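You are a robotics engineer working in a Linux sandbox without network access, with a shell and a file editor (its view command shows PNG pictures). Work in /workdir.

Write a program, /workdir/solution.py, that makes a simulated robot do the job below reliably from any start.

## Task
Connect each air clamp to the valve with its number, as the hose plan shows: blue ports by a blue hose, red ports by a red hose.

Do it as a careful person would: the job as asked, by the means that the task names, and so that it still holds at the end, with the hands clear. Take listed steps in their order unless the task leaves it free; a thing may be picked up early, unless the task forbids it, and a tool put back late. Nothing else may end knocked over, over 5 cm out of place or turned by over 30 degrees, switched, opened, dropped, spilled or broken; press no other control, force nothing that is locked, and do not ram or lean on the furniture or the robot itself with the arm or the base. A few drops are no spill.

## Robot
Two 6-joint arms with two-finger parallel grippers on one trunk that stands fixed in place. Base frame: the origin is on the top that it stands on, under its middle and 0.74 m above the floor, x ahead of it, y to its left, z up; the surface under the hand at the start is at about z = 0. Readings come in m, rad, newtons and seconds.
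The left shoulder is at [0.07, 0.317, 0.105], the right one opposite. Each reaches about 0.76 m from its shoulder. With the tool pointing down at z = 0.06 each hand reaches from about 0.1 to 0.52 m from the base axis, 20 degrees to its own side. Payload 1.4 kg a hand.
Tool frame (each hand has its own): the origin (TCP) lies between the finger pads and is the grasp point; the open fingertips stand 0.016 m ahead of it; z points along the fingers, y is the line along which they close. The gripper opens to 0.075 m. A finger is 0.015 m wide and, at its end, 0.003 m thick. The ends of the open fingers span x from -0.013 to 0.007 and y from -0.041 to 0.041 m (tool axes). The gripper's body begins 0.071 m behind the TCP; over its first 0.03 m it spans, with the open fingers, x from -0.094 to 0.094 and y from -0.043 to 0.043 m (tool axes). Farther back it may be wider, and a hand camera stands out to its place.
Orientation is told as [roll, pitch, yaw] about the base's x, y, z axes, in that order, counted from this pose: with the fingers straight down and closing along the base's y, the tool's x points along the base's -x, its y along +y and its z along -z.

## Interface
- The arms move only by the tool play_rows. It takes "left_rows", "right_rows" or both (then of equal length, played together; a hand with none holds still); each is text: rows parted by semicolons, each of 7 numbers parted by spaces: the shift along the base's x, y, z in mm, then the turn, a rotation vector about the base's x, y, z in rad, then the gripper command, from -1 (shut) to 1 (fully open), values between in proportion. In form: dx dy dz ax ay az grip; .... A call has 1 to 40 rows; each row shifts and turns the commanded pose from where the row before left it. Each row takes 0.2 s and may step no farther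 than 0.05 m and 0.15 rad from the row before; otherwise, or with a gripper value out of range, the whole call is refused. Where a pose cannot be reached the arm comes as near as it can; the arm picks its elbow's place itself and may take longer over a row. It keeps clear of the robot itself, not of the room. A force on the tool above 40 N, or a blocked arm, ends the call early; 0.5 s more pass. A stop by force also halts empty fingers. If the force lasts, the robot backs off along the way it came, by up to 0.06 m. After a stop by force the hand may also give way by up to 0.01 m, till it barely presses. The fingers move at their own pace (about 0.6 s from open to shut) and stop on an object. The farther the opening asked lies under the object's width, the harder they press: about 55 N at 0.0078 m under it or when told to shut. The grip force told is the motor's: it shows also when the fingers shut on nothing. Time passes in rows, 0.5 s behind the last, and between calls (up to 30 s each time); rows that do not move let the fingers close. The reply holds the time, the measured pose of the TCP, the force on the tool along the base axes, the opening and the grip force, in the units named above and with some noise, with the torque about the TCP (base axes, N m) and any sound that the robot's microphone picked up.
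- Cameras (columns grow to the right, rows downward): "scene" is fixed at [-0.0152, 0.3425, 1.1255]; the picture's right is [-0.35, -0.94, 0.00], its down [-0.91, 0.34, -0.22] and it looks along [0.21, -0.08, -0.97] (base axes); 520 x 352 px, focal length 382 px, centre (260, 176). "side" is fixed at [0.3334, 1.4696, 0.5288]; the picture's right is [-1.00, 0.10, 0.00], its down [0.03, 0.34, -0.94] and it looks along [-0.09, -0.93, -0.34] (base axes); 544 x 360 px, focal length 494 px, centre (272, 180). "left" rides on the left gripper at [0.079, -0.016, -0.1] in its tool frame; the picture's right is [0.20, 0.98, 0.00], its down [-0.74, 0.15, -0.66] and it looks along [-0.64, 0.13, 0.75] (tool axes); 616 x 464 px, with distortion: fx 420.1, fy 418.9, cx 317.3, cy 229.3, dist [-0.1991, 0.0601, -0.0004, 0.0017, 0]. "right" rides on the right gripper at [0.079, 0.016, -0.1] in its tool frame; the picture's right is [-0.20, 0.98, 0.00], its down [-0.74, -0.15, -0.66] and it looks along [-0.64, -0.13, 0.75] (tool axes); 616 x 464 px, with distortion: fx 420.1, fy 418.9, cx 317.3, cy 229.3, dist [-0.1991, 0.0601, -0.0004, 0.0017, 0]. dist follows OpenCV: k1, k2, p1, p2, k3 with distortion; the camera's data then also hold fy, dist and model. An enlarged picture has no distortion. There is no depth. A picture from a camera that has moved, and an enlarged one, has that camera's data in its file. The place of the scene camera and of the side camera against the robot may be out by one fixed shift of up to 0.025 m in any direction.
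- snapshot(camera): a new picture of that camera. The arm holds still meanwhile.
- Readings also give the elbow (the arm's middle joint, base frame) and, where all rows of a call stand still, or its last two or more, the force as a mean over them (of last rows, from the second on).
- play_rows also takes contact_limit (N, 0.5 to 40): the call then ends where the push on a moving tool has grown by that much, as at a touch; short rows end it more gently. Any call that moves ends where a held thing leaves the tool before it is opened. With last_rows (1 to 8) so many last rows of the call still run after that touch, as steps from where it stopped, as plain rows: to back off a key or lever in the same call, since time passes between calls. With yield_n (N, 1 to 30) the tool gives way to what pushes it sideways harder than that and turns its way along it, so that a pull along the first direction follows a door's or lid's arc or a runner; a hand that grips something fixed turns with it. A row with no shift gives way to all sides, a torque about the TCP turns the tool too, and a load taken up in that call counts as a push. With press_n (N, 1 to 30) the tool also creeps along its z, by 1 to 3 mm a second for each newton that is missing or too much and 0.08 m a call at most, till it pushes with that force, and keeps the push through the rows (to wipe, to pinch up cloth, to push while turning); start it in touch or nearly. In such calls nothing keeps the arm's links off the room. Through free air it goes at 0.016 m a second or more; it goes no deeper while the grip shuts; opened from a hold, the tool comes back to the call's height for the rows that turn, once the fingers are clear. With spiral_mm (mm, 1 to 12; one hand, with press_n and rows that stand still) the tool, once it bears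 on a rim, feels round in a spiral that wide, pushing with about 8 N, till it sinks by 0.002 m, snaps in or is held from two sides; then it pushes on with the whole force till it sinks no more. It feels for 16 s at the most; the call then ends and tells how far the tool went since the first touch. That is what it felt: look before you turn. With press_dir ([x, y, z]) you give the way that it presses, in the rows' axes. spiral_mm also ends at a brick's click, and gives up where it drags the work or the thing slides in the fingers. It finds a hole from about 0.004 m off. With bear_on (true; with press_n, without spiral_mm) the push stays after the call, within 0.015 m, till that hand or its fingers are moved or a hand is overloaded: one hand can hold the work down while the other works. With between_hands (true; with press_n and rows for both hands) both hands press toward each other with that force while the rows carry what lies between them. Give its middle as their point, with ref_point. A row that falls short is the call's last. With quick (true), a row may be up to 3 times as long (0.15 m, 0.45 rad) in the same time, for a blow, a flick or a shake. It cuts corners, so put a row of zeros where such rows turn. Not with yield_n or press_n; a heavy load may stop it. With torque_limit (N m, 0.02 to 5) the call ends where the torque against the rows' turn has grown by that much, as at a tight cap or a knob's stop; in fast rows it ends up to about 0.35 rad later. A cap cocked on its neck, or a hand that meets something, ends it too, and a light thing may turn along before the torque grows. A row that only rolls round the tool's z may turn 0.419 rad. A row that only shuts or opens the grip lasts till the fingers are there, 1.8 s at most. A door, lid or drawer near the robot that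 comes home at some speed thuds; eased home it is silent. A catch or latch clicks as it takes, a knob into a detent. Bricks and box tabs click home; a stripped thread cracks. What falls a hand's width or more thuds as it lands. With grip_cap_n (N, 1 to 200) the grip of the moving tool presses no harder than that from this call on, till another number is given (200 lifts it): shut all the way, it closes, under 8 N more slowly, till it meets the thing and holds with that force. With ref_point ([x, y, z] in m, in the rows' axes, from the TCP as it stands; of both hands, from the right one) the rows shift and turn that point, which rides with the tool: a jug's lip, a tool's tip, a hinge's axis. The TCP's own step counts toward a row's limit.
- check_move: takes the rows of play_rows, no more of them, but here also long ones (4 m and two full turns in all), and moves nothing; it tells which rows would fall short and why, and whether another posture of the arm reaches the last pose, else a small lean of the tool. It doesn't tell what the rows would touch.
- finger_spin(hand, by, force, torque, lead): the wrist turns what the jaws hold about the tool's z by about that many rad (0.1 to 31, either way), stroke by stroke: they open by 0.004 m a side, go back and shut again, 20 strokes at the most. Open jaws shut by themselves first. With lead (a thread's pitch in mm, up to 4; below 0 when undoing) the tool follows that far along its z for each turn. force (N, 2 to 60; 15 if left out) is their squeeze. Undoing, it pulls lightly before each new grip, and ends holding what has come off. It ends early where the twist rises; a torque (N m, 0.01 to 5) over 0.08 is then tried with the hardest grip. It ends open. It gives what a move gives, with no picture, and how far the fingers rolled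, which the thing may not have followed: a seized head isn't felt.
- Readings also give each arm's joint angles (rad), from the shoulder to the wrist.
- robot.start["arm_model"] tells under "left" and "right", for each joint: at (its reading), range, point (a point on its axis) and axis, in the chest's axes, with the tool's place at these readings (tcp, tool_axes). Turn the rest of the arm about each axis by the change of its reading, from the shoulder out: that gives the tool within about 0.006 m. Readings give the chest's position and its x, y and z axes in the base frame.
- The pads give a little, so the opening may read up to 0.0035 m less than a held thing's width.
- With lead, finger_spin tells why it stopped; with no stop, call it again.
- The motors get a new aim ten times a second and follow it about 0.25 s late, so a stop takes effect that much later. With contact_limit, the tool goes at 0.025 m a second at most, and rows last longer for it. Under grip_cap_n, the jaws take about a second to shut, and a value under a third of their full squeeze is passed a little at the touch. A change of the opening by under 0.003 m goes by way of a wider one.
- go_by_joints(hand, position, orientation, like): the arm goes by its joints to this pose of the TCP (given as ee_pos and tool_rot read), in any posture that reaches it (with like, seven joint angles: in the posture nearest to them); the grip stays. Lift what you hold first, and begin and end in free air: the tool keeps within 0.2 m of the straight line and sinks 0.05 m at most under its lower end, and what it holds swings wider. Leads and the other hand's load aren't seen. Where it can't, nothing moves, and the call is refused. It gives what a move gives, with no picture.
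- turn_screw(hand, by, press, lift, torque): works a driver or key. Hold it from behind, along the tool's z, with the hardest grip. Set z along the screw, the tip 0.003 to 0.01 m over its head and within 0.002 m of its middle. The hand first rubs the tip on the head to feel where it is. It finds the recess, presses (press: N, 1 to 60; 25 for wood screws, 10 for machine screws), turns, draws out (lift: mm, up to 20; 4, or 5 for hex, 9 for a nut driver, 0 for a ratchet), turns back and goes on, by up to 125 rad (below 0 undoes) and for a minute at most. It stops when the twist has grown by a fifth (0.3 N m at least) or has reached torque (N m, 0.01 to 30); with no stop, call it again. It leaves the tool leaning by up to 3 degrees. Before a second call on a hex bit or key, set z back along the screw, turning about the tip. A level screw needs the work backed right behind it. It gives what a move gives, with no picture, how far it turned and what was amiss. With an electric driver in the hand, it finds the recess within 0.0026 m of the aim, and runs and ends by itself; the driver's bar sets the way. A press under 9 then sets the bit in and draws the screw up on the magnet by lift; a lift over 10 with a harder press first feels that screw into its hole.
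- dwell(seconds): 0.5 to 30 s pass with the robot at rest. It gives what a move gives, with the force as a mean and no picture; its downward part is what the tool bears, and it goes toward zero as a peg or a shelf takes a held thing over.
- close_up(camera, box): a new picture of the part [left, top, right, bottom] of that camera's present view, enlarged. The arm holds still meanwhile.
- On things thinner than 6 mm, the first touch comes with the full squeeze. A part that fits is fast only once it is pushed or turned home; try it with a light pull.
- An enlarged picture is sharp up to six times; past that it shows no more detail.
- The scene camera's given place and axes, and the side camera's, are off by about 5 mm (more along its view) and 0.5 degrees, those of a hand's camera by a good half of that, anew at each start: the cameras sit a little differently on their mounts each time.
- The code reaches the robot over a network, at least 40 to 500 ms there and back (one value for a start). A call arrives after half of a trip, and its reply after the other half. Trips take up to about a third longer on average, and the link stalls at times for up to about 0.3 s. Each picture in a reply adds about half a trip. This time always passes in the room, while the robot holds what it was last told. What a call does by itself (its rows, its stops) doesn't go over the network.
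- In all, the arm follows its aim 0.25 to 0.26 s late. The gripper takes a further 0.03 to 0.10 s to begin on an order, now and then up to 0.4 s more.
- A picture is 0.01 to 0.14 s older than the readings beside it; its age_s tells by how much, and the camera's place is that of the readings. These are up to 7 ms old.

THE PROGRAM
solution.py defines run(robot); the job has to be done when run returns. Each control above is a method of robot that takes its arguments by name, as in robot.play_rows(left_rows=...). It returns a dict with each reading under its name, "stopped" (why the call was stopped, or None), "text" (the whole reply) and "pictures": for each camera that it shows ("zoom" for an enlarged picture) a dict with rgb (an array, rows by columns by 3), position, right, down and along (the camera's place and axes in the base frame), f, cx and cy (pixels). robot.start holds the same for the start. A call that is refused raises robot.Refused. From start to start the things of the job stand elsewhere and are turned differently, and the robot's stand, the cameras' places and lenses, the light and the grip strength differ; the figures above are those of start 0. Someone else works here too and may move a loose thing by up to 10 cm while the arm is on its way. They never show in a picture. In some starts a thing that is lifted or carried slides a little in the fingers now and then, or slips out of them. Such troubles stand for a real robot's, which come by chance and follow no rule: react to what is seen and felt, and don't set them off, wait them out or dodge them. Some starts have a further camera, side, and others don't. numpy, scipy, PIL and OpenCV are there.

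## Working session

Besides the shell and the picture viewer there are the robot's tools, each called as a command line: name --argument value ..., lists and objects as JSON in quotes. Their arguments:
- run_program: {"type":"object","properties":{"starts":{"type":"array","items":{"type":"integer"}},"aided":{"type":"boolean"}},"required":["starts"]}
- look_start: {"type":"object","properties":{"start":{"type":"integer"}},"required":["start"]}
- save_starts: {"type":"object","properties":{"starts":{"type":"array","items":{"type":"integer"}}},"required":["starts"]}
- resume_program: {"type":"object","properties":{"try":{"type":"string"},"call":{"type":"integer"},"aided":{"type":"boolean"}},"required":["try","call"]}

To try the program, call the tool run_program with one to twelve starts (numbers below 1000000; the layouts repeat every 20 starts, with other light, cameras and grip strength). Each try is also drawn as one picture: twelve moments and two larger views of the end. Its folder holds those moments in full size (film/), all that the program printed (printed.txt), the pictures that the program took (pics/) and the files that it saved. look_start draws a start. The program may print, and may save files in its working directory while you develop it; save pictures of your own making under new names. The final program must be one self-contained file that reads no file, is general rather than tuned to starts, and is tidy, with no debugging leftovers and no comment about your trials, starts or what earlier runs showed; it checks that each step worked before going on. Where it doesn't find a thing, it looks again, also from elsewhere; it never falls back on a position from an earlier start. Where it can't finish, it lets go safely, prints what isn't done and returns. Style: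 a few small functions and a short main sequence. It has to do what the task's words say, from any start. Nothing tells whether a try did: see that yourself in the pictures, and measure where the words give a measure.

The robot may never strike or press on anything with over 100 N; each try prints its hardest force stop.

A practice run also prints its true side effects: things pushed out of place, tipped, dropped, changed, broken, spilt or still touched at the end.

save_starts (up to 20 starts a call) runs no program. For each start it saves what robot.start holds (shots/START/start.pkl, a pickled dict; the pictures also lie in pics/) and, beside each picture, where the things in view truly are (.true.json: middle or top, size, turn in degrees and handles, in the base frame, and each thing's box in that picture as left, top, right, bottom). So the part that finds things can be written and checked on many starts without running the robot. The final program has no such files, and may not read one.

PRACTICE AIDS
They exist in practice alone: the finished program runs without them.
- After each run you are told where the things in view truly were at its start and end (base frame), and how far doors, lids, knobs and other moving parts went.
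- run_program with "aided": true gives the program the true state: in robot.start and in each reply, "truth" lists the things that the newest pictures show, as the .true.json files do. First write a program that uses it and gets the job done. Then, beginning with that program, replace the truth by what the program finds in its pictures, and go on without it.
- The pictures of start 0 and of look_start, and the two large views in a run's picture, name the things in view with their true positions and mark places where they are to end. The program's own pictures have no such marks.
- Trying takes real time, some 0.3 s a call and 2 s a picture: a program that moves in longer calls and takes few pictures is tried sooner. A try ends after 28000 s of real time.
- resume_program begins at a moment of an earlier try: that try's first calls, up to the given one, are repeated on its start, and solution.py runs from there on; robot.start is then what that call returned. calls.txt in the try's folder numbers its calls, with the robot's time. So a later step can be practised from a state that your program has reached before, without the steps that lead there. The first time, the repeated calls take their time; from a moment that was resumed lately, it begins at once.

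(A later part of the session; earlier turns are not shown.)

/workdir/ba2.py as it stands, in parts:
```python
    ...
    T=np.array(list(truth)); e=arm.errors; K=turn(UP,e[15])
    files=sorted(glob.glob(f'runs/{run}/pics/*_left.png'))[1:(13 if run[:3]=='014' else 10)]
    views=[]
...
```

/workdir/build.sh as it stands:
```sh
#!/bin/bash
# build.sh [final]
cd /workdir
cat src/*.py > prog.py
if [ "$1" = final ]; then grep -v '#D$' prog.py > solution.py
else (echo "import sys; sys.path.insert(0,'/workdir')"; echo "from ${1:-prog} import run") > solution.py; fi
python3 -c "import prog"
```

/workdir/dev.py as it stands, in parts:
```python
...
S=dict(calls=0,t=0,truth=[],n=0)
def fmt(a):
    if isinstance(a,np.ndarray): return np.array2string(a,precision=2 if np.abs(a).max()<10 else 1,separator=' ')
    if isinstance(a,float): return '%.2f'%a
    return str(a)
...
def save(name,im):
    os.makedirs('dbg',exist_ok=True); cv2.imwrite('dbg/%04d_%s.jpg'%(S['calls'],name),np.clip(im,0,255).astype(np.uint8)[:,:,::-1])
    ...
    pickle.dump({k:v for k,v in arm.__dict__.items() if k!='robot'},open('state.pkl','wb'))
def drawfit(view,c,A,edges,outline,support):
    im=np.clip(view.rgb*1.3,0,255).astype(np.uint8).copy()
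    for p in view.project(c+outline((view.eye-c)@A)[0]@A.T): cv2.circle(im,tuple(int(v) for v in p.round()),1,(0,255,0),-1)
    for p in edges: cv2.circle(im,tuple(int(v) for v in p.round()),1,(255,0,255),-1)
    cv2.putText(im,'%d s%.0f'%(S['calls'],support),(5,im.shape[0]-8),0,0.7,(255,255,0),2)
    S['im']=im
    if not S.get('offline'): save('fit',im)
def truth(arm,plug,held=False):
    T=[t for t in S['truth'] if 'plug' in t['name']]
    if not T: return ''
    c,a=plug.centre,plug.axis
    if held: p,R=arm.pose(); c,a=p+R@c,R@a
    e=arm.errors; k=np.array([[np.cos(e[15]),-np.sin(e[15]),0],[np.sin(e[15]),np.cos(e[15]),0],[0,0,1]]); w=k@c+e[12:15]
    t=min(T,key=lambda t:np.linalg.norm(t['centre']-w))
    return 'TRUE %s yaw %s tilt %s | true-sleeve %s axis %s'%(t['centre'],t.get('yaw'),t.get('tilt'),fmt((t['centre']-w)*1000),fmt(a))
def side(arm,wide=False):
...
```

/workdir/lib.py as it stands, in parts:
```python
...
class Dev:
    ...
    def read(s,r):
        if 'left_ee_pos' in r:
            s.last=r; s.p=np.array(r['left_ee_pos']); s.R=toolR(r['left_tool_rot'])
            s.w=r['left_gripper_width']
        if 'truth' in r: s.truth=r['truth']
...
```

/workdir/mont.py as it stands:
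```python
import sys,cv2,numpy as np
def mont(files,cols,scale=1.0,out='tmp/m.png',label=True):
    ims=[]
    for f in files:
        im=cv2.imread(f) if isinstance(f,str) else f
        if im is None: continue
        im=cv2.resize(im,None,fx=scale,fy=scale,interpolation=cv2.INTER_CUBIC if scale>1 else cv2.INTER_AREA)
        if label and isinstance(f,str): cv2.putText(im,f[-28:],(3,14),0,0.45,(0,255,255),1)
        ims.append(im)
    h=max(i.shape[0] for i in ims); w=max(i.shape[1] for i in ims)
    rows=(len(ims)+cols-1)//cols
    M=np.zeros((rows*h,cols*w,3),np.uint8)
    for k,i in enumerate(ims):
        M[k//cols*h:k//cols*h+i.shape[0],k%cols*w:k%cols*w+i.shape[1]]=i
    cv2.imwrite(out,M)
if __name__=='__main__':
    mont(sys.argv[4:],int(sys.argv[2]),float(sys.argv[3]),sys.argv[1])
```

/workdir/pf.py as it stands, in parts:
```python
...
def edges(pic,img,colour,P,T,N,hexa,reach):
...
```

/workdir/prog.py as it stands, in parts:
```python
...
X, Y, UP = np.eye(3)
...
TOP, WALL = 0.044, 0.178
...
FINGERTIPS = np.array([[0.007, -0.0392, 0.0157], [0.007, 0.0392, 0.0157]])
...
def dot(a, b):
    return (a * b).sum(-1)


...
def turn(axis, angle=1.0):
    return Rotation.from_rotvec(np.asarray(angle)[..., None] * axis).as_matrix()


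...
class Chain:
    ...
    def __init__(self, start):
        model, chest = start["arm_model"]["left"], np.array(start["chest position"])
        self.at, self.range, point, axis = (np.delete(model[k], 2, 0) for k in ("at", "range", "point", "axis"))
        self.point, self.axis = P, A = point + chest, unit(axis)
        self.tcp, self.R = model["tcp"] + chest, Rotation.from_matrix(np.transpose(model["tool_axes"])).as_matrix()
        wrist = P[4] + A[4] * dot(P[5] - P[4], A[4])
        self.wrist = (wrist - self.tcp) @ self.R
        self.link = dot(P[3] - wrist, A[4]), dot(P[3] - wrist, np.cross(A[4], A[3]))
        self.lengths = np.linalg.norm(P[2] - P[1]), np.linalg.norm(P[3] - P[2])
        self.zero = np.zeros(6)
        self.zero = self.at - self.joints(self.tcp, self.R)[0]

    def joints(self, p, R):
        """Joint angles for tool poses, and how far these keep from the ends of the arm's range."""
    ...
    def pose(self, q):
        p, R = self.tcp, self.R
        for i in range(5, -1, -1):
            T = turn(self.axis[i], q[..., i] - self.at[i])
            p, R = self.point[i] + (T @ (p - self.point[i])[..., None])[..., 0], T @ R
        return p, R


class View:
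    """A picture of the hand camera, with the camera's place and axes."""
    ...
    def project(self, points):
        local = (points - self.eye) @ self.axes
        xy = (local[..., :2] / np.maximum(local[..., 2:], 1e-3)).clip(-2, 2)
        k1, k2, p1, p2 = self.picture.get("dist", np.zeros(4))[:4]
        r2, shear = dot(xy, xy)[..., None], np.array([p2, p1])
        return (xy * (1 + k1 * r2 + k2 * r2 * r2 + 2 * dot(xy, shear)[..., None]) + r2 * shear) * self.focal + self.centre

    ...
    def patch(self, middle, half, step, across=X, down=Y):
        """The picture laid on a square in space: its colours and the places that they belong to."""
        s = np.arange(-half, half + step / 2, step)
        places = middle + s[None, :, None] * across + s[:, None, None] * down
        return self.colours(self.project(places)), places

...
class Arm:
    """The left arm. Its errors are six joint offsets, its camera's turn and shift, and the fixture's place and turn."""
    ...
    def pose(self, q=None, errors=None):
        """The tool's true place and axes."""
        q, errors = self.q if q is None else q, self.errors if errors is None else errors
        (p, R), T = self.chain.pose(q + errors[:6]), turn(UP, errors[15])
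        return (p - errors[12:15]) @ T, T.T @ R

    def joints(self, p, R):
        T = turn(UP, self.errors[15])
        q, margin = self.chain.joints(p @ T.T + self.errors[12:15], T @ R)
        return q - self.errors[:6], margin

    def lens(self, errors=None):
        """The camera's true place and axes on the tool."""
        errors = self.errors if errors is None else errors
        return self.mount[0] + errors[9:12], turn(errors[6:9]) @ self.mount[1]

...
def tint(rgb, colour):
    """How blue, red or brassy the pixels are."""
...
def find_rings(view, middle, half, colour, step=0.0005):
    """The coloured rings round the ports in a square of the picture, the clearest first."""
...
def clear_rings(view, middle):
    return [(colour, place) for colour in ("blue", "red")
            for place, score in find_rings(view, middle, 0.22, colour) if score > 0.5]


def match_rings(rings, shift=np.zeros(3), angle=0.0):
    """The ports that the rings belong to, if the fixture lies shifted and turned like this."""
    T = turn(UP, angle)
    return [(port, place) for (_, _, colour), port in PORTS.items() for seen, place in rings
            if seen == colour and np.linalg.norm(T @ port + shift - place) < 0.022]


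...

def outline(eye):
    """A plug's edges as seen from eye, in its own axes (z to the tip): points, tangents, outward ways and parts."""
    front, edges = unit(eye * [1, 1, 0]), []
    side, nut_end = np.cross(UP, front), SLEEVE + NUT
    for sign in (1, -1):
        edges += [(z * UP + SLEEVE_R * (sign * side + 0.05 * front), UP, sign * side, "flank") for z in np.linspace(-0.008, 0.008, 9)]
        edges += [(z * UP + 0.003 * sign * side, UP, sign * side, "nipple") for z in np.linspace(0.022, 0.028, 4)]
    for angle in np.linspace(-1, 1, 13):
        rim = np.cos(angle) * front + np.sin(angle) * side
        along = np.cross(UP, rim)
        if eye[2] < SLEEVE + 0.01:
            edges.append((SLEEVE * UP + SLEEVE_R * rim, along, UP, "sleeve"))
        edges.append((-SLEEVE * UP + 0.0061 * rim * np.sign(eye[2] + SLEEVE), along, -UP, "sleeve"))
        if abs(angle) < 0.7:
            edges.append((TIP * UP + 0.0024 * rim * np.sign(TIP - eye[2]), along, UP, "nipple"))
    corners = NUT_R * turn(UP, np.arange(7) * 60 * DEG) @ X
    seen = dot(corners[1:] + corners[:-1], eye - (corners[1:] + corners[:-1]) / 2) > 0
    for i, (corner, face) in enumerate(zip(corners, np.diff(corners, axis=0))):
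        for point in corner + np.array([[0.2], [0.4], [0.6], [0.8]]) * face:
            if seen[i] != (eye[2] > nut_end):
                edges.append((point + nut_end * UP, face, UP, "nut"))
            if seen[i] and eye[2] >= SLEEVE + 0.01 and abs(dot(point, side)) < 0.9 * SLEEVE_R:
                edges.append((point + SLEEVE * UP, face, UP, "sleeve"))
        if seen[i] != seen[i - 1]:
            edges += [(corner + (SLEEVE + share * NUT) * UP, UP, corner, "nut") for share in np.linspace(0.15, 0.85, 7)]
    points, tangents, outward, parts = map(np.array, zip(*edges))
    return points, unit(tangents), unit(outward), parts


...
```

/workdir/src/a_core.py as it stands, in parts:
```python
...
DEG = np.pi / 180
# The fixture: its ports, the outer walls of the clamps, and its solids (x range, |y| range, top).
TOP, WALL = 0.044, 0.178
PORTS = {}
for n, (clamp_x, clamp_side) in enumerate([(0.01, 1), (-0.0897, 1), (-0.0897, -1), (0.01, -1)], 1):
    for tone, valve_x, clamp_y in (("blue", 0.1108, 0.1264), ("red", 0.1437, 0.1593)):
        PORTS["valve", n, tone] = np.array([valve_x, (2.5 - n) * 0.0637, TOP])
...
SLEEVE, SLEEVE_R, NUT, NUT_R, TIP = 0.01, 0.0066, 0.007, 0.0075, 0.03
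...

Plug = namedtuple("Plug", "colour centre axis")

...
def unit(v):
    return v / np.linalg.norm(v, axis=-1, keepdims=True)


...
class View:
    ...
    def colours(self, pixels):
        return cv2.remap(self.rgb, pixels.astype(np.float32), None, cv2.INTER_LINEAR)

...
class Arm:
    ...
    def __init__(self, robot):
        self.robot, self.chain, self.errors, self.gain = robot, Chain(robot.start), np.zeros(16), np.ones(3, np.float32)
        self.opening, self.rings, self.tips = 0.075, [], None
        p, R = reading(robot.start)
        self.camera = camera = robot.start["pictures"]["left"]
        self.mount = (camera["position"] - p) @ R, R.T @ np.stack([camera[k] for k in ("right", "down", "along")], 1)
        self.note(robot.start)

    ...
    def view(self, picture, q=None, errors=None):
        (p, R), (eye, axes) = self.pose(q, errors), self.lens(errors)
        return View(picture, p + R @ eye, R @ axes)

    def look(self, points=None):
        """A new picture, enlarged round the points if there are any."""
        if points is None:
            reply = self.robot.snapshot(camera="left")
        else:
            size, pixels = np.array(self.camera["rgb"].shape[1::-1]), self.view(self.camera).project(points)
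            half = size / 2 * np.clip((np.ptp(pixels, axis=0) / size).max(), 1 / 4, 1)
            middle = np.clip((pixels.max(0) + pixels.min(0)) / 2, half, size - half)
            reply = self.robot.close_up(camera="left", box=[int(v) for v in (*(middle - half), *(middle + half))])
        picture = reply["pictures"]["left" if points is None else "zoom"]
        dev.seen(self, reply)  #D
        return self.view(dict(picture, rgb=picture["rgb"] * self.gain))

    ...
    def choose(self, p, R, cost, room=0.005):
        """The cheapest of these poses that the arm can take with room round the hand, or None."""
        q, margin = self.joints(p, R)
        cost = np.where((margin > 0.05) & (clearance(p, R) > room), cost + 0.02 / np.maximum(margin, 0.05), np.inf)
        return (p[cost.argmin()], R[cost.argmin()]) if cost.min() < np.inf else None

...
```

```bash
cd /workdir && cat > sag.py <<'EOF'
from prog import *
import pickle,glob,dev,sys
np.set_printoptions(suppress=True,linewidth=200,precision=2)
D=[]
for f in sorted(glob.glob('runs/016_*/cal.pkl')):
    d=pickle.load(open(f,'rb'))
    class Rb: start=d['start']
    arm=Arm(Rb); arm.rings,arm.tips,arm.errors=d['rings'],d['tips'],d['errors']; D.append(arm); print(f,len(arm.rings),sum(len(r[1]) for r in arm.rings))
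def frames(ch,q):
    T,t=np.eye(3),np.zeros(3); P,A=[],[]
    for i in range(6):
        P.append(T@ch.point[i]+t); A.append(T@ch.axis[i]); M=turn(ch.axis[i],q[i]-ch.at[i]); t=t+T@(ch.point[i]-M@ch.point[i]); T=T@M
    return np.array(P),np.array(A),T@ch.tcp+t,T@ch.R
def torques(ch,q,com=(0.01,0,-0.1)):
    P,A,p,R=frames(ch,q); c=p+R@com; g=-9.81*UP
    tau=0.9*dot(np.cross(c-P,g),A)
    tau[:4]+=0.4*dot(np.cross(P[4]-P[:4],g),A[:4]); tau[:3]+=1.0*dot(np.cross((P[2]+P[3])/2-P[:3],g),A[:3]); tau[:2]+=1.2*dot(np.cross((P[2]+P[1])/2-P[:2],g),A[:2])
    return tau
for arm in D:
    arm.Q=np.array([r[0] for r in arm.rings]); arm.tau=np.array([torques(arm.chain,q) for q in arm.Q]); arm.dq=np.sign(np.diff(np.r_[arm.Q[:1],arm.Q],axis=0))
    arm.idx=np.concatenate([[i]*len(r[1]) for i,r in enumerate(arm.rings)]); arm.P=np.concatenate([r[1] for r in arm.rings]); arm.px=np.concatenate([r[2] for r in arm.rings])
print(D[0].tau.mean(0),D[0].tau.std(0))
def resid(arm,e,dq):
    p,R=arm.pose(arm.Q+dq,e); eye,axes=arm.lens(e); E=(p+R@eye)[arm.idx]; A=(R@axes)[arm.idx]
    loc=np.einsum('ni,nij->nj',arm.P-E,A)
    return (View(arm.camera,np.zeros(3),np.eye(3)).project(loc)-arm.px).ravel()
def fit(arm,feat,sig,zs=0.0005):
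    F=feat(arm); n=F.shape[0]
    def f(x):
        e=x[:16]; dq=np.einsum('k,kij->ij',x[16:],F)
        return np.r_[resid(arm,e,dq)/0.5,e[:6]/0.03,e[6:9]/0.006,e[9:12]/0.004,e[14]/zs,x[16:]/sig,3*(View(arm.camera,*arm.lens(e)).project(FINGERTIPS)-arm.tips).ravel()]
    r=least_squares(f,np.r_[arm.errors,np.zeros(n)],loss='soft_l1',x_scale=0.01); k=len(arm.P)*2
    print('rms %.2f med %.2f'%(np.std(r.fun[:k])*0.5,np.median(np.abs(r.fun[:k]))*0.5*1.48),np.degrees(r.x[:9]),r.x[9:15]*1000,'|',np.degrees(r.x[16:])); return r
def sel(M,js):
    return np.array([M*(np.arange(6)==j) for j in js])
if __name__=='__main__':
  for name,feat in (('none',lambda a:sel(a.tau,[0])),('flex',lambda a:sel(a.tau,[1,2,3,4,5])),('flex+sign',lambda a:np.r_[sel(a.tau,[1,2,3,4,5]),sel(np.tanh(a.tau/0.05),[3,4,5])]),('flex+dir',lambda a:np.r_[sel(a.tau,[1,2,3,4,5]),sel(a.dq,range(6))]),('flex+gain',lambda a:np.r_[sel(a.tau,[1,2,3,4,5]),sel(a.Q-a.Q.mean(0),range(6))])):
    print(name)
    for arm in D: fit(arm,feat,0.1,0.01)
EOF
time python3 sag.py
```

```text
runs/016_start1/cal.pkl 36 236
runs/016_start12/cal.pkl 36 237
runs/016_start3/cal.pkl 36 228
runs/016_start5/cal.pkl 36 234
[ 0.    6.11  4.51  0.1   0.04 -0.01] [0.   2.26 0.23 0.22 0.29 0.07]
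none
rms 1.24 med 1.10 [-0.    0.22 -0.75 -1.98  1.27 -1.93  0.15 -0.72  0.12] [  0.01   0.49   1.84 366.12 254.77   3.03] | [0.]
rms 1.44 med 1.37 [ 0.   -0.01  0.22 -0.26 -0.98  0.14 -0.19 -0.3   0.14] [  2.45   1.81   0.83 354.54 247.19   1.65] | [0.]
rms 1.29 med 1.14 [ 0.   -0.15 -0.2   2.99  0.39  1.47 -0.41 -0.57  0.14] [  0.27   0.41  -0.73 343.07 249.46   6.22] | [0.]
rms 1.54 med 1.35 [-0.   -0.07  0.48 -0.64 -0.03  0.82 -0.18 -0.8   0.11] [  1.34   0.53  -2.98 355.35 249.48   0.27] | [0.]
flex
rms 0.99 med 0.80 [ 0.   -1.11  0.62 -2.57  1.29 -1.92  0.2  -0.36  0.09] [ -1.29   0.67   1.09 365.29 254.89   3.45] | [ 0.1  -0.1   0.28  0.16  1.05]
rms 1.11 med 0.91 [ 0.   -1.48 -0.03 -0.32 -0.96  0.12 -0.15  0.12  0.14] [  1.02   1.95   0.22 353.67 247.27   4.78] | [ 0.1   0.14 -0.1   0.24  1.61]
rms 1.06 med 1.00 [ 0.   -1.4  -0.25  2.86  0.42  1.46 -0.28 -0.19  0.1 ] [ -1.01   0.98  -0.37 342.58 249.7    7.83] | [0.09 0.08 0.17 0.16 1.18]
rms 1.21 med 1.02 [ 0.   -1.41 -0.22 -0.5  -0.05  0.8  -0.18 -0.42  0.08] [  0.21   0.49  -2.75 354.54 249.44   3.26] | [0.1  0.18 0.01 0.38 1.44]
flex+sign
rms 0.99 med 0.82 [-0.   -1.09  0.65 -2.59  1.29 -1.91  0.21 -0.36  0.09] [ -1.28   0.7    1.04 365.26 254.89   3.35] | [ 0.1  -0.1   0.35  0.11  0.82 -0.02  0.02  0.03]
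rms 1.11 med 0.90 [ 0.   -1.51  0.01 -0.35 -0.97  0.13 -0.16  0.15  0.14] [  1.     1.91   0.27 353.71 247.22   4.61] | [ 0.1   0.14 -0.1   0.38  7.77  0.   -0.04 -0.71]
rms 1.05 med 0.97 [ 0.   -1.41  0.04  2.67  0.43  1.46 -0.27 -0.22  0.11] [ -1.07   1.02  -0.65 342.55 249.68   7.24] | [ 0.09  0.07  0.06  0.    2.29  0.04  0.03 -0.15]
rms 1.20 med 0.97 [ 0.   -1.5   0.05 -0.61 -0.06  0.77 -0.18 -0.39  0.06] [  0.07   0.48  -2.71 354.56 249.41   2.94] | [ 0.11  0.15 -0.04  0.3  10.75  0.05  0.03 -1.11]
flex+dir
rms 0.94 med 0.72 [-0.   -1.09  0.23 -2.5   1.3  -2.16  0.26 -0.36 -0.1 ] [ -1.09   0.39   2.15 365.18 254.93   2.49] | [ 0.1  -0.03  0.23  0.33  1.51 -0.01 -0.08 -0.06 -0.   -0.09 -0.08]
rms 1.08 med 0.83 [ 0.   -1.54  0.31 -0.44 -0.99  0.09 -0.18  0.13  0.16] [  1.3    1.85   1.27 353.69 247.04   3.23] | [ 0.11  0.09  0.07  0.41  1.72 -0.02 -0.06 -0.02  0.   -0.07 -0.02]
rms 0.98 med 0.87 [ 0.   -1.44  0.46  2.6   0.48  1.28 -0.19 -0.17 -0.05] [ -0.82   0.98   0.73 342.55 249.89   5.6 ] | [ 0.1  -0.02  0.43  0.34  1.65 -0.01 -0.07 -0.03  0.02 -0.09  0.02]
rms 1.20 med 0.89 [ 0.   -1.38 -0.06 -0.71 -0.06  0.75 -0.21 -0.42  0.05] [  0.37   0.35  -2.37 354.71 249.39   1.98] | [ 0.1   0.18  0.15  0.41  1.98 -0.03 -0.03 -0.03  0.03 -0.06 -0.1 ]
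flex+gain
rms 0.96 med 0.74 [-0.   -0.24  0.45 -2.81  1.28 -2.62  0.21 -0.35 -0.54] [ -1.06  -0.62   4.57 365.19 254.71  -1.44] | [-0.05  0.01  0.38  0.35  0.64 -0.04  0.78 -0.28 -0.31 -0.72 -0.04]
rms 1.12 med 0.81 [ 0.    0.17 -0.94  0.13 -0.91  0.09 -0.16  0.15  0.14] [  1.39   1.96   3.61 352.46 247.25   2.8 ] | [-0.21  0.3   0.11  0.42  1.4   0.15  2.18 -0.12 -0.28 -0.65  0.01]
rms 1.09 med 0.91 [ 0.   -1.53  0.24  2.86  0.44  1.19 -0.3  -0.23 -0.13] [ -0.73   0.43   2.36 342.19 249.71   4.7 ] | [ 0.11 -0.01  0.47  0.21  1.04  0.03 -0.19 -0.07 -0.07 -0.66 -0.  ]
rms 1.18 med 0.82 [ 0.    1.44 -1.88 -0.3  -0.05  0.55 -0.18 -0.25 -0.17] [  0.26   0.03  -1.38 353.79 249.44   2.23] | [-0.4   0.52  0.19  0.74  0.52  0.08  3.6  -0.03  0.14 -0.21 -0.08]
real	0m9.043s
user	0m14.769s
sys	0m0.253s
```

```bash
cd /workdir && cat > sag2.py <<'EOF'
from sag import *
keys=list(PORTS); PP=np.array(list(PORTS.values()))
for arm in D: arm.k=np.array([np.linalg.norm(PP-p,axis=1).argmin() for p in arm.P])
def lay(g):
    vb,vr,pitch,c1,c2,cb,cr,z,zv=g
    return np.array([[vb if col=='blue' else vr,(2.5-n)*pitch,zv] if kind=='valve' else [c1 if n in(1,4) else c2,(1 if n<3 else -1)*(cb if col=='blue' else cr),z] for kind,n,col in keys])
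g0=np.array([.1108,.1437,.0637,.01,-.0897,.1264,.1593,.044,.044])
cams=[dict(a.camera) for a in D]
def f(x,full=False):
    out=[]; P=lay(g0+x[:9]*[1,1,1,0,1,1,1,0,1])
    for i,arm in enumerate(D):
        y=x[21+22*i:43+22*i]; e=y[:16]; arm.P=P[arm.k]; c=cams[i]
        arm.camera=dict(c,f=c['f']*(1+y[16]),fy=c['fy']*(1+y[17]),cx=c['cx']+400*y[18],cy=c['cy']+400*y[19],dist=np.array(c['dist'])+[y[20],y[21],0,0,0])
        r=resid(arm,e,arm.tau*x[9:15]+arm.dq*x[15:21])
        if full: arm.r=r.reshape(-1,2); print('rms %.2f'%r.std(),np.degrees(e[:9]),e[9:15]*1000,y[16:]*1000)
        out+=[r/0.5,e[:6]/0.03,e[6:9]/0.006,e[9:12]/0.004,[e[14]/0.002],y[16:]/LS,3*(View(arm.camera,*arm.lens(e)).project(FINGERTIPS)-arm.tips).ravel()]
    return np.r_[np.concatenate(out),x[:21]/0.1]
for LS in (1e-5,0.02):
    r=least_squares(f,np.r_[np.zeros(21),np.concatenate([np.r_[a.errors,np.zeros(6)] for a in D])],loss='soft_l1',x_scale=0.01,max_nfev=25)
    f(r.x,True); print((g0+r.x[:9])*1000,np.degrees(r.x[9:21]))
    R=np.concatenate([a.r for a in D]); I=np.concatenate([a.idx+100*i for i,a in enumerate(D)])
    M=np.array([R[I==i].mean(0) for i in I]); print('per-view mean',M.std(0),'rest',(R-M).std(0))
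a=D[0]
for i,q in enumerate(a.Q): print(i,np.degrees(q),a.r[a.idx==i].mean(0),a.r[a.idx==i].std(0))
EOF
time python3 sag2.py
```

```text
runs/016_start1/cal.pkl 36 236
runs/016_start12/cal.pkl 36 237
runs/016_start3/cal.pkl 36 228
runs/016_start5/cal.pkl 36 234
[ 0.    6.11  4.51  0.1   0.04 -0.01] [0.   2.26 0.23 0.22 0.29 0.07]
rms 0.79 [-0.    0.54 -0.93 -2.84  1.29 -2.3   0.26 -0.18 -0.27] [ -0.68  -0.02   2.82 367.92 254.58  -3.59] [-0.  0.  0. -0. -0. -0.]
rms 0.96 [ 0.    0.19 -0.38 -0.68 -0.94  0.03 -0.12  0.14  0.09] [  2.2    1.92   2.41 356.06 246.9   -2.54] [-0.  0.  0. -0. -0. -0.]
rms 0.88 [ 0.    0.12 -0.62  2.31  0.46  1.31 -0.15 -0.03 -0.03] [ -0.33   0.99   0.66 344.92 249.45   0.79] [-0.  0. -0. -0. -0. -0.]
rms 1.14 [ 0.    0.22 -0.35 -0.86  0.02  0.55 -0.11 -0.36 -0.14] [  0.97   0.24  -1.82 356.76 249.32  -3.09] [-0.  0.  0. -0. -0. -0.]
[111.38 144.38  64.25  10.   -90.06 127.52 160.78  44.    42.3 ] [-0.    0.02  0.14  0.17  0.42  1.52 -0.03 -0.01  0.    0.01 -0.09 -0.04]
per-view mean [0.86 0.77] rest [0.45 0.51]
rms 0.76 [-0.    0.55 -1.02 -2.69  1.31 -2.31 -0.05 -0.17 -0.53] [ -0.04   0.01   2.95 367.78 254.69  -2.37] [ 0.65  3.6   8.2  -2.62 -0.22 -4.88]
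rms 0.90 [-0.    0.14 -0.37 -0.61 -0.92  0.08 -0.09  0.76  0.05] [  2.21   1.98   3.89 356.   246.96  -1.11] [ -3.73   0.14   2.58 -16.98  -0.11  -5.12]
rms 0.78 [-0.    0.05 -0.95  2.73  0.48  1.29  0.05  0.98 -0.02] [ -0.15   0.54   2.97 344.65 249.53   4.33] [ -5.54   3.44  -1.32 -28.07  -3.64  -0.69]
rms 1.09 [-0.    0.17 -0.37 -0.76  0.04  0.56 -0.11  0.2  -0.21] [  1.03   0.21  -0.05 356.6  249.4   -1.31] [ -3.54   2.57   2.91 -16.7   -8.18   3.54]
[111.47 144.49  64.24  10.   -89.92 127.53 160.76  44.    42.55] [ 0.    0.01  0.13  0.1   0.35  1.9  -0.03 -0.03 -0.    0.   -0.08 -0.04]
per-view mean [0.83 0.72] rest [0.41 0.48]
0 [ 11.29 -11.39  91.93  80.3   88.89  -4.  ] [-0.59 -0.28] [0.36 0.46]
1 [-40.28  -0.26 101.25  82.66  64.13  49.12] [-0.24 -0.  ] [0.24 0.35]
2 [  4.68 -12.83 111.53  71.62 103.32  50.77] [-0.52  0.05] [0.34 0.38]
3 [ 9.55  3.58 97.08 62.7  92.25 12.06] [ 0.19 -0.37] [0.36 0.51]
4 [ 20.54 -14.16 113.23  65.45  80.31 -20.57] [0.12 0.23] [0.49 0.26]
5 [ 31.72   9.74  85.6   87.37  88.28 -55.52] [ 0.61 -0.68] [0.4  0.33]
6 [-30.24   2.59  98.47  82.21  88.37  61.97] [-0.17  1.27] [0.5 0.1]
7 [-34.25 -15.25 117.01  63.55  90.37  65.75] [-1.34 -0.58] [0.18 0.26]
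8 [ -9.09  -8.2  109.4   66.12 108.25  16.11] [0.15 0.75] [0.36 0.42]
9 [ -4.18  39.51  51.47  84.15  82.71 -37.59] [0.22 0.36] [0.48 0.29]
10 [45.07 10.77 90.31 82.02 88.02 -0.31] [-1.22 -0.04] [0.32 0.4 ]
11 [-10.73  32.31  63.56  74.15  67.45 -93.02] [-0.33  0.3 ] [0.1  0.22]
12 [  0.63  22.87  72.49  64.6   78.19 -19.85] [0.53 0.  ] [0.13 0.62]
13 [-14.32 -11.69 108.64  82.56  78.78 -70.17] [-0.07 -0.22] [0.35 0.39]
14 [18.15 34.05 58.4  84.87 96.11 57.95] [-0.99 -0.48] [0.24 0.31]
15 [-0.8  16.55 82.27 59.22 89.45  3.62] [1.1  0.46] [0.27 0.62]
16 [ -1.29  26.27  65.74  76.78  67.99 -14.68] [0.86 0.18] [0.15 0.17]
17 [-10.97  17.45  81.58  60.19  82.79  -8.29] [0.76 0.05] [0.21 0.56]
18 [ 44.25  17.43  75.01  76.21 100.03 -13.5 ] [-0.91  1.18] [0.08 0.4 ]
19 [ 13.2   25.07  68.57  70.58  73.11 -37.08] [ 0.59 -0.98] [0.39 0.37]
20 [ 15.97  21.33  76.29  64.7   74.71 -66.55] [1.12 0.05] [0.42 0.31]
21 [ -1.94  37.38  52.37  86.26  81.17 -43.91] [-0.07 -0.2 ] [0.51 0.22]
22 [-3.31 25.07 75.49 59.15 95.58 17.87] [-0.5   0.32] [0.22 0.56]
23 [-1.52 31.61 62.24 77.74 78.94 50.66] [0.02 1.76] [0.48 0.27]
24 [ 2.51 33.94 62.99 62.74 82.09 -9.97] [ 1.13 -1.21] [0.85 0.83]
25 [-24.96  14.02  84.69  87.57  63.92 -96.52] [0.21 0.12] [0.36 0.37]
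26 [  3.56  27.41  68.45  70.16  69.46 -81.41] [-0.91  0.46] [0.36 0.28]
27 [-14.27   1.3  102.74  57.15  69.85 -68.56] [ 0.18 -0.69] [0.4  0.17]
28 [-25.64 -18.14 111.65  69.16  85.    -7.3 ] [-1.06 -0.02] [0.18 0.17]
29 [  1.05  34.53  57.38  78.23  96.   -56.95] [-1.68  1.39] [0.6  0.25]
30 [-16.44   3.31 102.36  53.29  84.79 -43.3 ] [-2.02  0.89] [0.38 0.63]
31 [29.48 12.01 89.74 81.09 88.55 59.48] [ 0.21 -0.3 ] [0.28 0.63]
32 [-46.49 -12.71 112.07  69.47  63.25 -25.71] [0.32 0.38] [0.78 0.48]
33 [ 5.79 30.76 65.74 85.67 73.45 93.2 ] [0.22 0.22] [0.46 0.47]
34 [-3.92 39.43 47.69 86.46 76.7  42.02] [ 0.2  -0.44] [0.24 0.46]
35 [-32.34  -1.47 108.55  76.5   68.27  45.92] [ 0.36 -0.72] [0.27 0.35]
real	0m15.586s
user	0m19.183s
sys	0m0.261s
```

```bash
cd /workdir && python3 - <<'EOF'
s=open('src/a_core.py').read()
s=s.replace('("blue", 0.1108, 0.1264), ("red", 0.1437, 0.1593)','("blue", 0.111, 0.127), ("red", 0.144, 0.16)').replace('0.0637','0.064').replace('(-0.0897, 1), (-0.0897, -1)','(-0.09, 1), (-0.09, -1)').replace('0.044, 0.178','0.044, 0.179')
s=s.replace("self.opening, self.rings, self.tips = 0.075, [], None","self.opening, self.rings, self.tips, self.filled = 0.075, [], None, set()")
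open('src/a_core.py','w').write(s)
s=open('src/c_plugs.py').read()
head=s[:s.index('def outline(eye)')]
open('src/c_plugs.py','w').write(head+'''def edges(*groups):
    """Joins groups of edge points, each given as points, tangents, outward ways, material and visibility."""
    arrays = [np.broadcast_arrays(points, unit(tangents), unit(outward), material, shown)
              for points, tangents, outward, material, shown in groups]
    return [np.concatenate([group[i][group[4][..., 0]] for group in arrays]) for i in range(4)]


def ring_outline(eye):
    rim = turn(UP, np.arange(0, 360, 9) * DEG) @ X
    return edges((0.0115 * rim, np.cross(UP, rim), rim, PAINT, True), (0.0057 * rim, np.cross(UP, rim), -rim, PAINT, True))


def plug_outline(eye, flanks=True):
    """A plug's edges as seen from eye, in its own axes (z to the tip)."""
    front, nut_end, steps = unit(eye * [1, 1, 0]), SLEEVE + NUT, np.linspace(-1, 1, 8)[:, None]
    sides, rim = np.cross(UP, [front, -front])[:, None], turn(UP, np.linspace(-1, 1, 13)) @ front
    faces = turn(UP, np.arange(6) * 60 * DEG)[:, None] @ X
    across, seen, ahead = np.cross(UP, faces), dot(faces, eye)[..., None] > 0.866 * NUT_R, eye[2] > SLEEVE + 0.01
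    hexagon, corners = NUT_R * (0.866 * faces + 0.4 * steps[::2] * across), NUT_R * (0.866 * faces - 0.5 * across)
    return edges(
        (SLEEVE_R * (sides + 0.05 * front) + 0.008 * steps * UP, UP, sides, PAINT, flanks),
        (SLEEVE_R * rim + SLEEVE * UP, np.cross(UP, rim), UP, PAINT, not ahead),
        (0.0062 * rim * np.sign(eye[2] + SLEEVE) - SLEEVE * UP, np.cross(UP, rim), -UP, PAINT, True),
        (hexagon + SLEEVE * UP, across, UP, PAINT, seen & ahead & (np.abs(hexagon @ sides[0].T) < 0.9 * SLEEVE_R)),
        (hexagon + nut_end * UP, across, UP, BRASS, seen != (eye[2] > nut_end)),
        (corners + (SLEEVE + NUT / 2 + 0.0025 * steps) * UP, UP, corners, BRASS, seen != np.roll(seen, 1, 0)),
        (0.003 * sides + (TIP - 0.005 + 0.003 * steps[::2]) * UP, UP, sides, STEEL, True),
        (0.0024 * rim[2:-2] * np.sign(TIP - eye[2]) + TIP * UP, np.cross(UP, rim[2:-2]), UP, STEEL, True))


def held_outline(eye):
    return plug_outline(eye, flanks=False)


def find_edges(view, colour, points, tangents, outward, material, reach):
    """For each point of an outline, the nearest fitting edge in the picture: pixels, normals and whether there is one."""
    pixels = view.project(points)
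    normals = unit(view.project(points + 1e-4 * tangents) - pixels)[:, ::-1] * [1, -1]
    normals *= np.sign(dot(normals, view.project(points + 1e-4 * outward) - pixels))[:, None]
    steps = np.arange(-reach - 3, reach + 3.1, 0.5)
    rgb = view.colours(pixels[:, None] + steps[:, None] * normals[:, None])
    contrast, steps = np.linalg.norm(rgb[:, 4:-8] - rgb[:, 8:-4], axis=-1), steps[6:-6]
    hue, brass, blue, inner, outer = tint(rgb, colour), tint(rgb, "brass"), rgb[..., 2], np.s_[:, :-12], np.s_[:, 12:]
    fitting = np.choose(material[:, :1], [
        (hue[inner] > 0.15) & (hue[outer] < 0.12),
        (brass[inner] > 0.22) & ((brass[outer] < 0.75 * brass[inner]) | (blue[outer] > 1.4 * blue[inner] + 5)),
        (brass[inner] < 0.25) & (brass[outer] > brass[inner] + 0.04) & (brass[outer] < 0.36) & (hue[inner] < 0.15)])
    merit = contrast * fitting * np.exp(-(steps / reach) ** 2)
    rows, best = np.arange(len(points)), merit.argmax(1).clip(1, len(steps) - 2)
    a, b, c = (contrast[rows, best + k] for k in (-1, 0, 1))
    offsets = steps[best] + 0.25 * ((a - c) / np.minimum(a - 2 * b + c, -1e-6)).clip(-1, 1)
    return pixels + offsets[:, None] * normals, normals, merit[rows, best] > 4


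def align(view, colour, outline, centre, axes, prior):
    """Slides an outline onto the picture's edges. Gives the share of it that the picture bears out, its centre and its axes."""
    per_mm = view.focal[0] / np.linalg.norm(centre - view.eye) / 1000
    nudges = 0.01 * np.eye(7, 6, -1)
    for reach in (4, 2.5, 1.5, 1, 0.6, 0.5):
        points, tangents, outward, material = outline((view.eye - centre) @ axes)
        seen, normals, found = find_edges(view, colour, centre + points @ axes.T, tangents @ axes.T, outward @ axes.T,
                                          material, max(2, round(reach * per_mm)))
        for _ in range(4):
            c, A = centre + nudges[:, :3] / 1000, turn(nudges[:, 3:], DEG) @ axes
            gaps = dot(view.project(c[:, None] + points @ A.transpose(0, 2, 1)) - seen, normals) / max(0.15 * reach * per_mm, 0.5)
            strain = prior(c, A[:, :, 2])
            misfit = np.c_[gaps * np.sqrt(found / (1 + gaps[0] ** 2)), strain, nudges / 10]
            change = np.linalg.lstsq((misfit[1:] - misfit[0]).T / 0.01, -misfit[0], rcond=None)[0]
            centre, axes = centre + change[:3] / 1000, turn(change[3:], DEG) @ axes
    dev.S["edges"] = seen[found]  #D
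    return ((found / (1 + (gaps[0] / 1.5) ** 2)).sum() - 0.5 * (strain[0] ** 2).sum()) / len(points), centre, axes


def fit_plug(view, guesses, prior, outline=plug_outline):
    """The exact pose of a plug, starting from rough ones, and the share of its outline that the picture bears out."""
    fits = []
    for colour, centre, axis in guesses:
        across = unit(np.cross(axis, view.eye - centre))
        fits += [align(view, colour, outline, centre, np.c_[across, np.cross(axis, across), axis] @ turn(UP, roll * DEG), prior)
                 for roll in (0, 15, 30, 45)]
    support, centre, axes = max(fits, key=lambda fit: fit[0])
    dev.drawfit(view, centre, axes, outline, support)  #D
    return Plug(colour, centre, axes[:, 2]), support


def fit_ring(view, key):
    """The exact place of a port, and the share of its ring that is in sight."""
    port = PORTS[key]
    rings = find_rings(view, port, 0.01, key[2]) or [(port, 0)]
    support, centre, axes = align(view, key[2], ring_outline, rings[0][0], np.eye(3),
                                  lambda c, a: np.c_[(c - port) / [0.005, 0.005, 0.002], a[:, :2] / 0.005])
    dev.drawfit(view, centre, axes, ring_outline, support, "ring")  #D
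    return centre, support
''')
s=open('src/a_core.py').read()
s=s.replace('Plug = namedtuple','PAINT, BRASS, STEEL = range(3)\nPlug = namedtuple')
s=s.replace('rgb=picture["rgb"] * self.gain))','rgb=cv2.GaussianBlur(picture["rgb"] * self.gain, (0, 0), 0.8 if points is not None else 0.4)))')
open('src/a_core.py','w').write(s)
s=open('dev.py').read()
a=s.index('def drawfit'); b=s.index('def truth')
s=s[:a]+'''def drawfit(view,c,A,outline,support,name='fit'):
    im=np.clip(view.rgb*1.3,0,255).astype(np.uint8).copy()
    for p in view.project(c+outline((view.eye-c)@A)[0]@A.T): cv2.circle(im,tuple(int(v) for v in p.round()),1,(0,255,0),-1)
    cv2.putText(im,'%d s%.2f'%(S['calls'],support),(5,im.shape[0]-8),0,0.7,(255,255,0),2)
    S['im']=im
    if not S.get('offline'): save(name,im)
'''+s[b:]
s=s.replace("(t['centre']-w)*1000),fmt(a))","(t['centre']-w-0.0065*(k@a))*1000),'%.0f/%.0f'%(np.degrees(np.arctan2(a[1],a[0])+e[15])-90,np.degrees(np.arccos(-a[2]))))").replace('true-sleeve %s axis','true-mine %s mine')
open('dev.py','w').write(s)
EOF
./build.sh && cat > t7.py <<'EOF'
from prog import *
import pickle,glob,dev,time
from mont import mont
dev.S['offline']=1; ims=[]
for f in sorted(glob.glob('runs/015_start*/dbg/*lying.pkl')):
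    p,eye,axes,g,truth,e=pickle.load(open(f,'rb')); p['rgb']=cv2.GaussianBlur(p['rgb'],(0,0),0.8); v=View(p,eye,axes); t=time.time()
    pl,s=fit_plug(v,[g],lambda c,a:np.c_[(c-g.centre)/0.01,a[:,2]/0.1]); ims.append(dev.S['im'][:,:,::-1])
    print(f,pl.centre*1000,pl.axis,round(s,2),'zbase',(pl.centre[2]+e[14])*1000,time.time()-t)
for f in sorted(glob.glob('runs/015_start*/dbg/*port.pkl')):
    p,eye,axes,held,truth,e,pose,key=pickle.load(open(f,'rb')); p['rgb']=cv2.GaussianBlur(p['rgb'],(0,0),0.8); v=View(p,eye,axes)
    c,s=fit_ring(v,key); print(f,(c-PORTS[key])*1000,s); ims.append(dev.S['im'][:,:,::-1])
mont(ims,4,0.6,'tmp/a.png')
EOF
python3 t7.py; head -12 runs/015_start0/calls.txt | cut -c1-150
```

```text
runs/015_start0/dbg/0020_lying.pkl [-64.01 257.91   8.03] [-0.26 -0.96 -0.08] 0.67 zbase 4.2399713153044765 0.12533783912658691
runs/015_start0/dbg/0051_lying.pkl [ -9.71 222.52   8.54] [ 0.85 -0.53  0.01] 0.7 zbase 4.751312659800769 0.12466812133789062
runs/015_start0/dbg/0087_lying.pkl [ 28.5  241.99   6.57] [-0.04 -0.99 -0.1 ] 0.74 zbase 2.78274293958843 0.1286764144897461
runs/015_start8/dbg/0020_lying.pkl [-59.04 271.92  11.63] [ 0.14 -0.99 -0.03] 0.75 zbase 7.579092539356923 0.12032961845397949
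runs/015_start0/dbg/0033_port.pkl [-1.82  1.85 -0.18] 0.8771674447229264
runs/015_start0/dbg/0064_port.pkl [-1.5   2.9   2.02] 0.6188657425692756
runs/015_start0/dbg/0100_port.pkl [-1.72  0.68 -0.36] 0.8477821440913585
runs/015_start8/dbg/0033_port.pkl [-1.64  1.73  0.92] 0.8758546004230784
1 3.1 s play_rows
2 3.2 s snapshot
3 8.4 s play_rows
4 8.6 s snapshot
5 12.6 s play_rows
6 12.8 s snapshot
7 16.3 s play_rows
8 16.4 s snapshot
9 20.1 s play_rows
10 20.3 s snapshot
11 24.0 s play_rows
12 24.2 s snapshot
```

View /workdir/tmp/a.png

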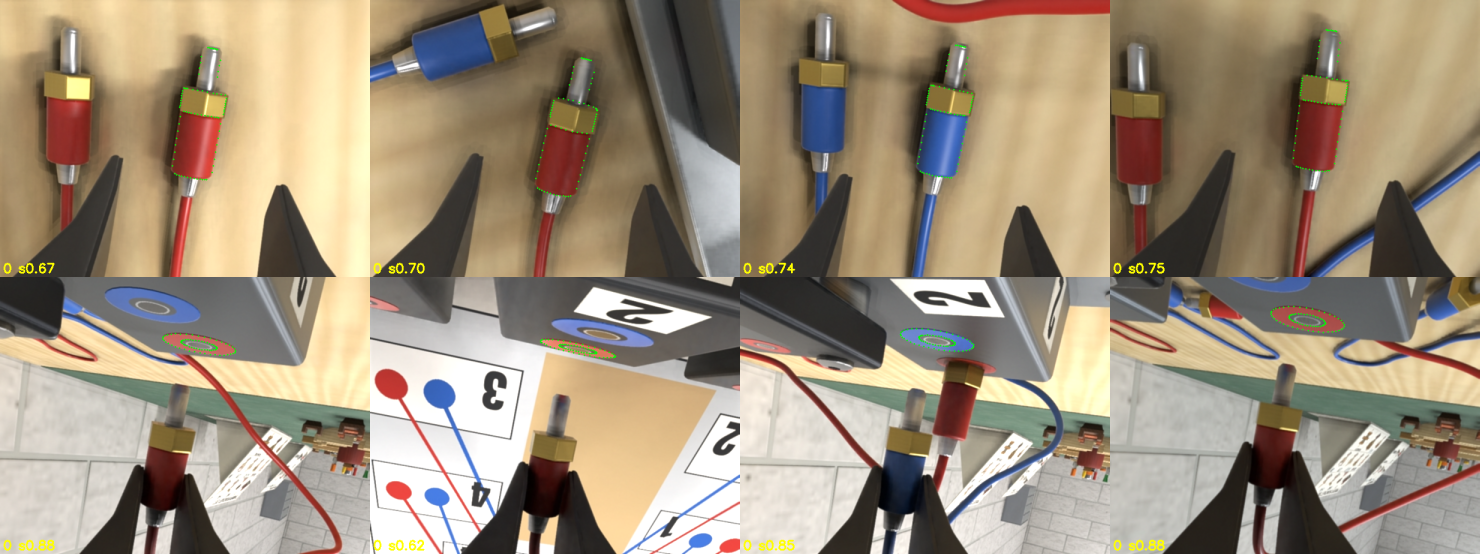

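```bash
cd /workdir && cat > t8.py <<'EOF'
from prog import *
import pickle,glob,json,dev
from PIL import Image
from mont import mont
dev.log=lambda *a:None
run='runs/016_start1'; d=pickle.load(open(run+'/cal.pkl','rb'))
class Rb: start=d['start']
arm=Arm(Rb); arm.errors=d['errors']; PP=np.array(list(PORTS.values())); acc=[]
for f in sorted(glob.glob(run+'/pics/*_left.png'))[1:]:
    j=json.load(open(f[:-3]+'json')); j['rgb']=np.array(Image.open(f).convert('RGB')).astype(np.float32)
    A=np.stack([j[k] for k in('right','down','along')],1); R=Rotation.from_matrix(A@arm.mount[1].T).as_matrix(); p=j['position']-R@arm.mount[0]
    q=arm.chain.joints(p,R)[0]; v=arm.view(j,q); m=match_rings(clear_rings(v,TOP*UP))
    if len(m)<6: continue
    P,S=map(np.array,zip(*m)); px=v.project(S)
    r=least_squares(lambda c:np.r_[(View(j,v.eye+c[:3],turn(c[3:])@v.axes).project(P)-px).ravel(),c/0.02],np.zeros(6)); v=View(j,v.eye+r.x[:3],turn(r.x[3:])@v.axes)
    rgb,pl=v.patch(TOP*UP,0.2,0.0004,X,-Y); px=v.project(pl); rgb[(px[...,0]<0)|(px[...,0]>615)|(px[...,1]<0)|(px[...,1]>300)|(np.linalg.norm((pl-v.eye)@v.axes[:,:2],axis=-1)>(pl-v.eye)@v.axes[:,2])]=np.nan; acc.append(rgb[:560])
im=np.nan_to_num(np.nanmedian(acc,0)*1.4).clip(0,255).astype(np.uint8)[:,:,::-1].copy()
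for t in range(0,1001,50):
    im[t:t+1,::5]=(0,255,0); im[::5,t]=(0,255,0); cv2.putText(im,str(int(t*0.4-200)),(t,555),0,0.4,(0,0,255)); cv2.putText(im,str(int(200-t*0.4)),(0,t),0,0.4,(0,0,255))
cv2.imwrite('tmp/a.png',cv2.resize(im,None,fx=1.4,fy=1.4))
EOF
python3 t8.py 2>/dev/null
```

```text
(no output)
```

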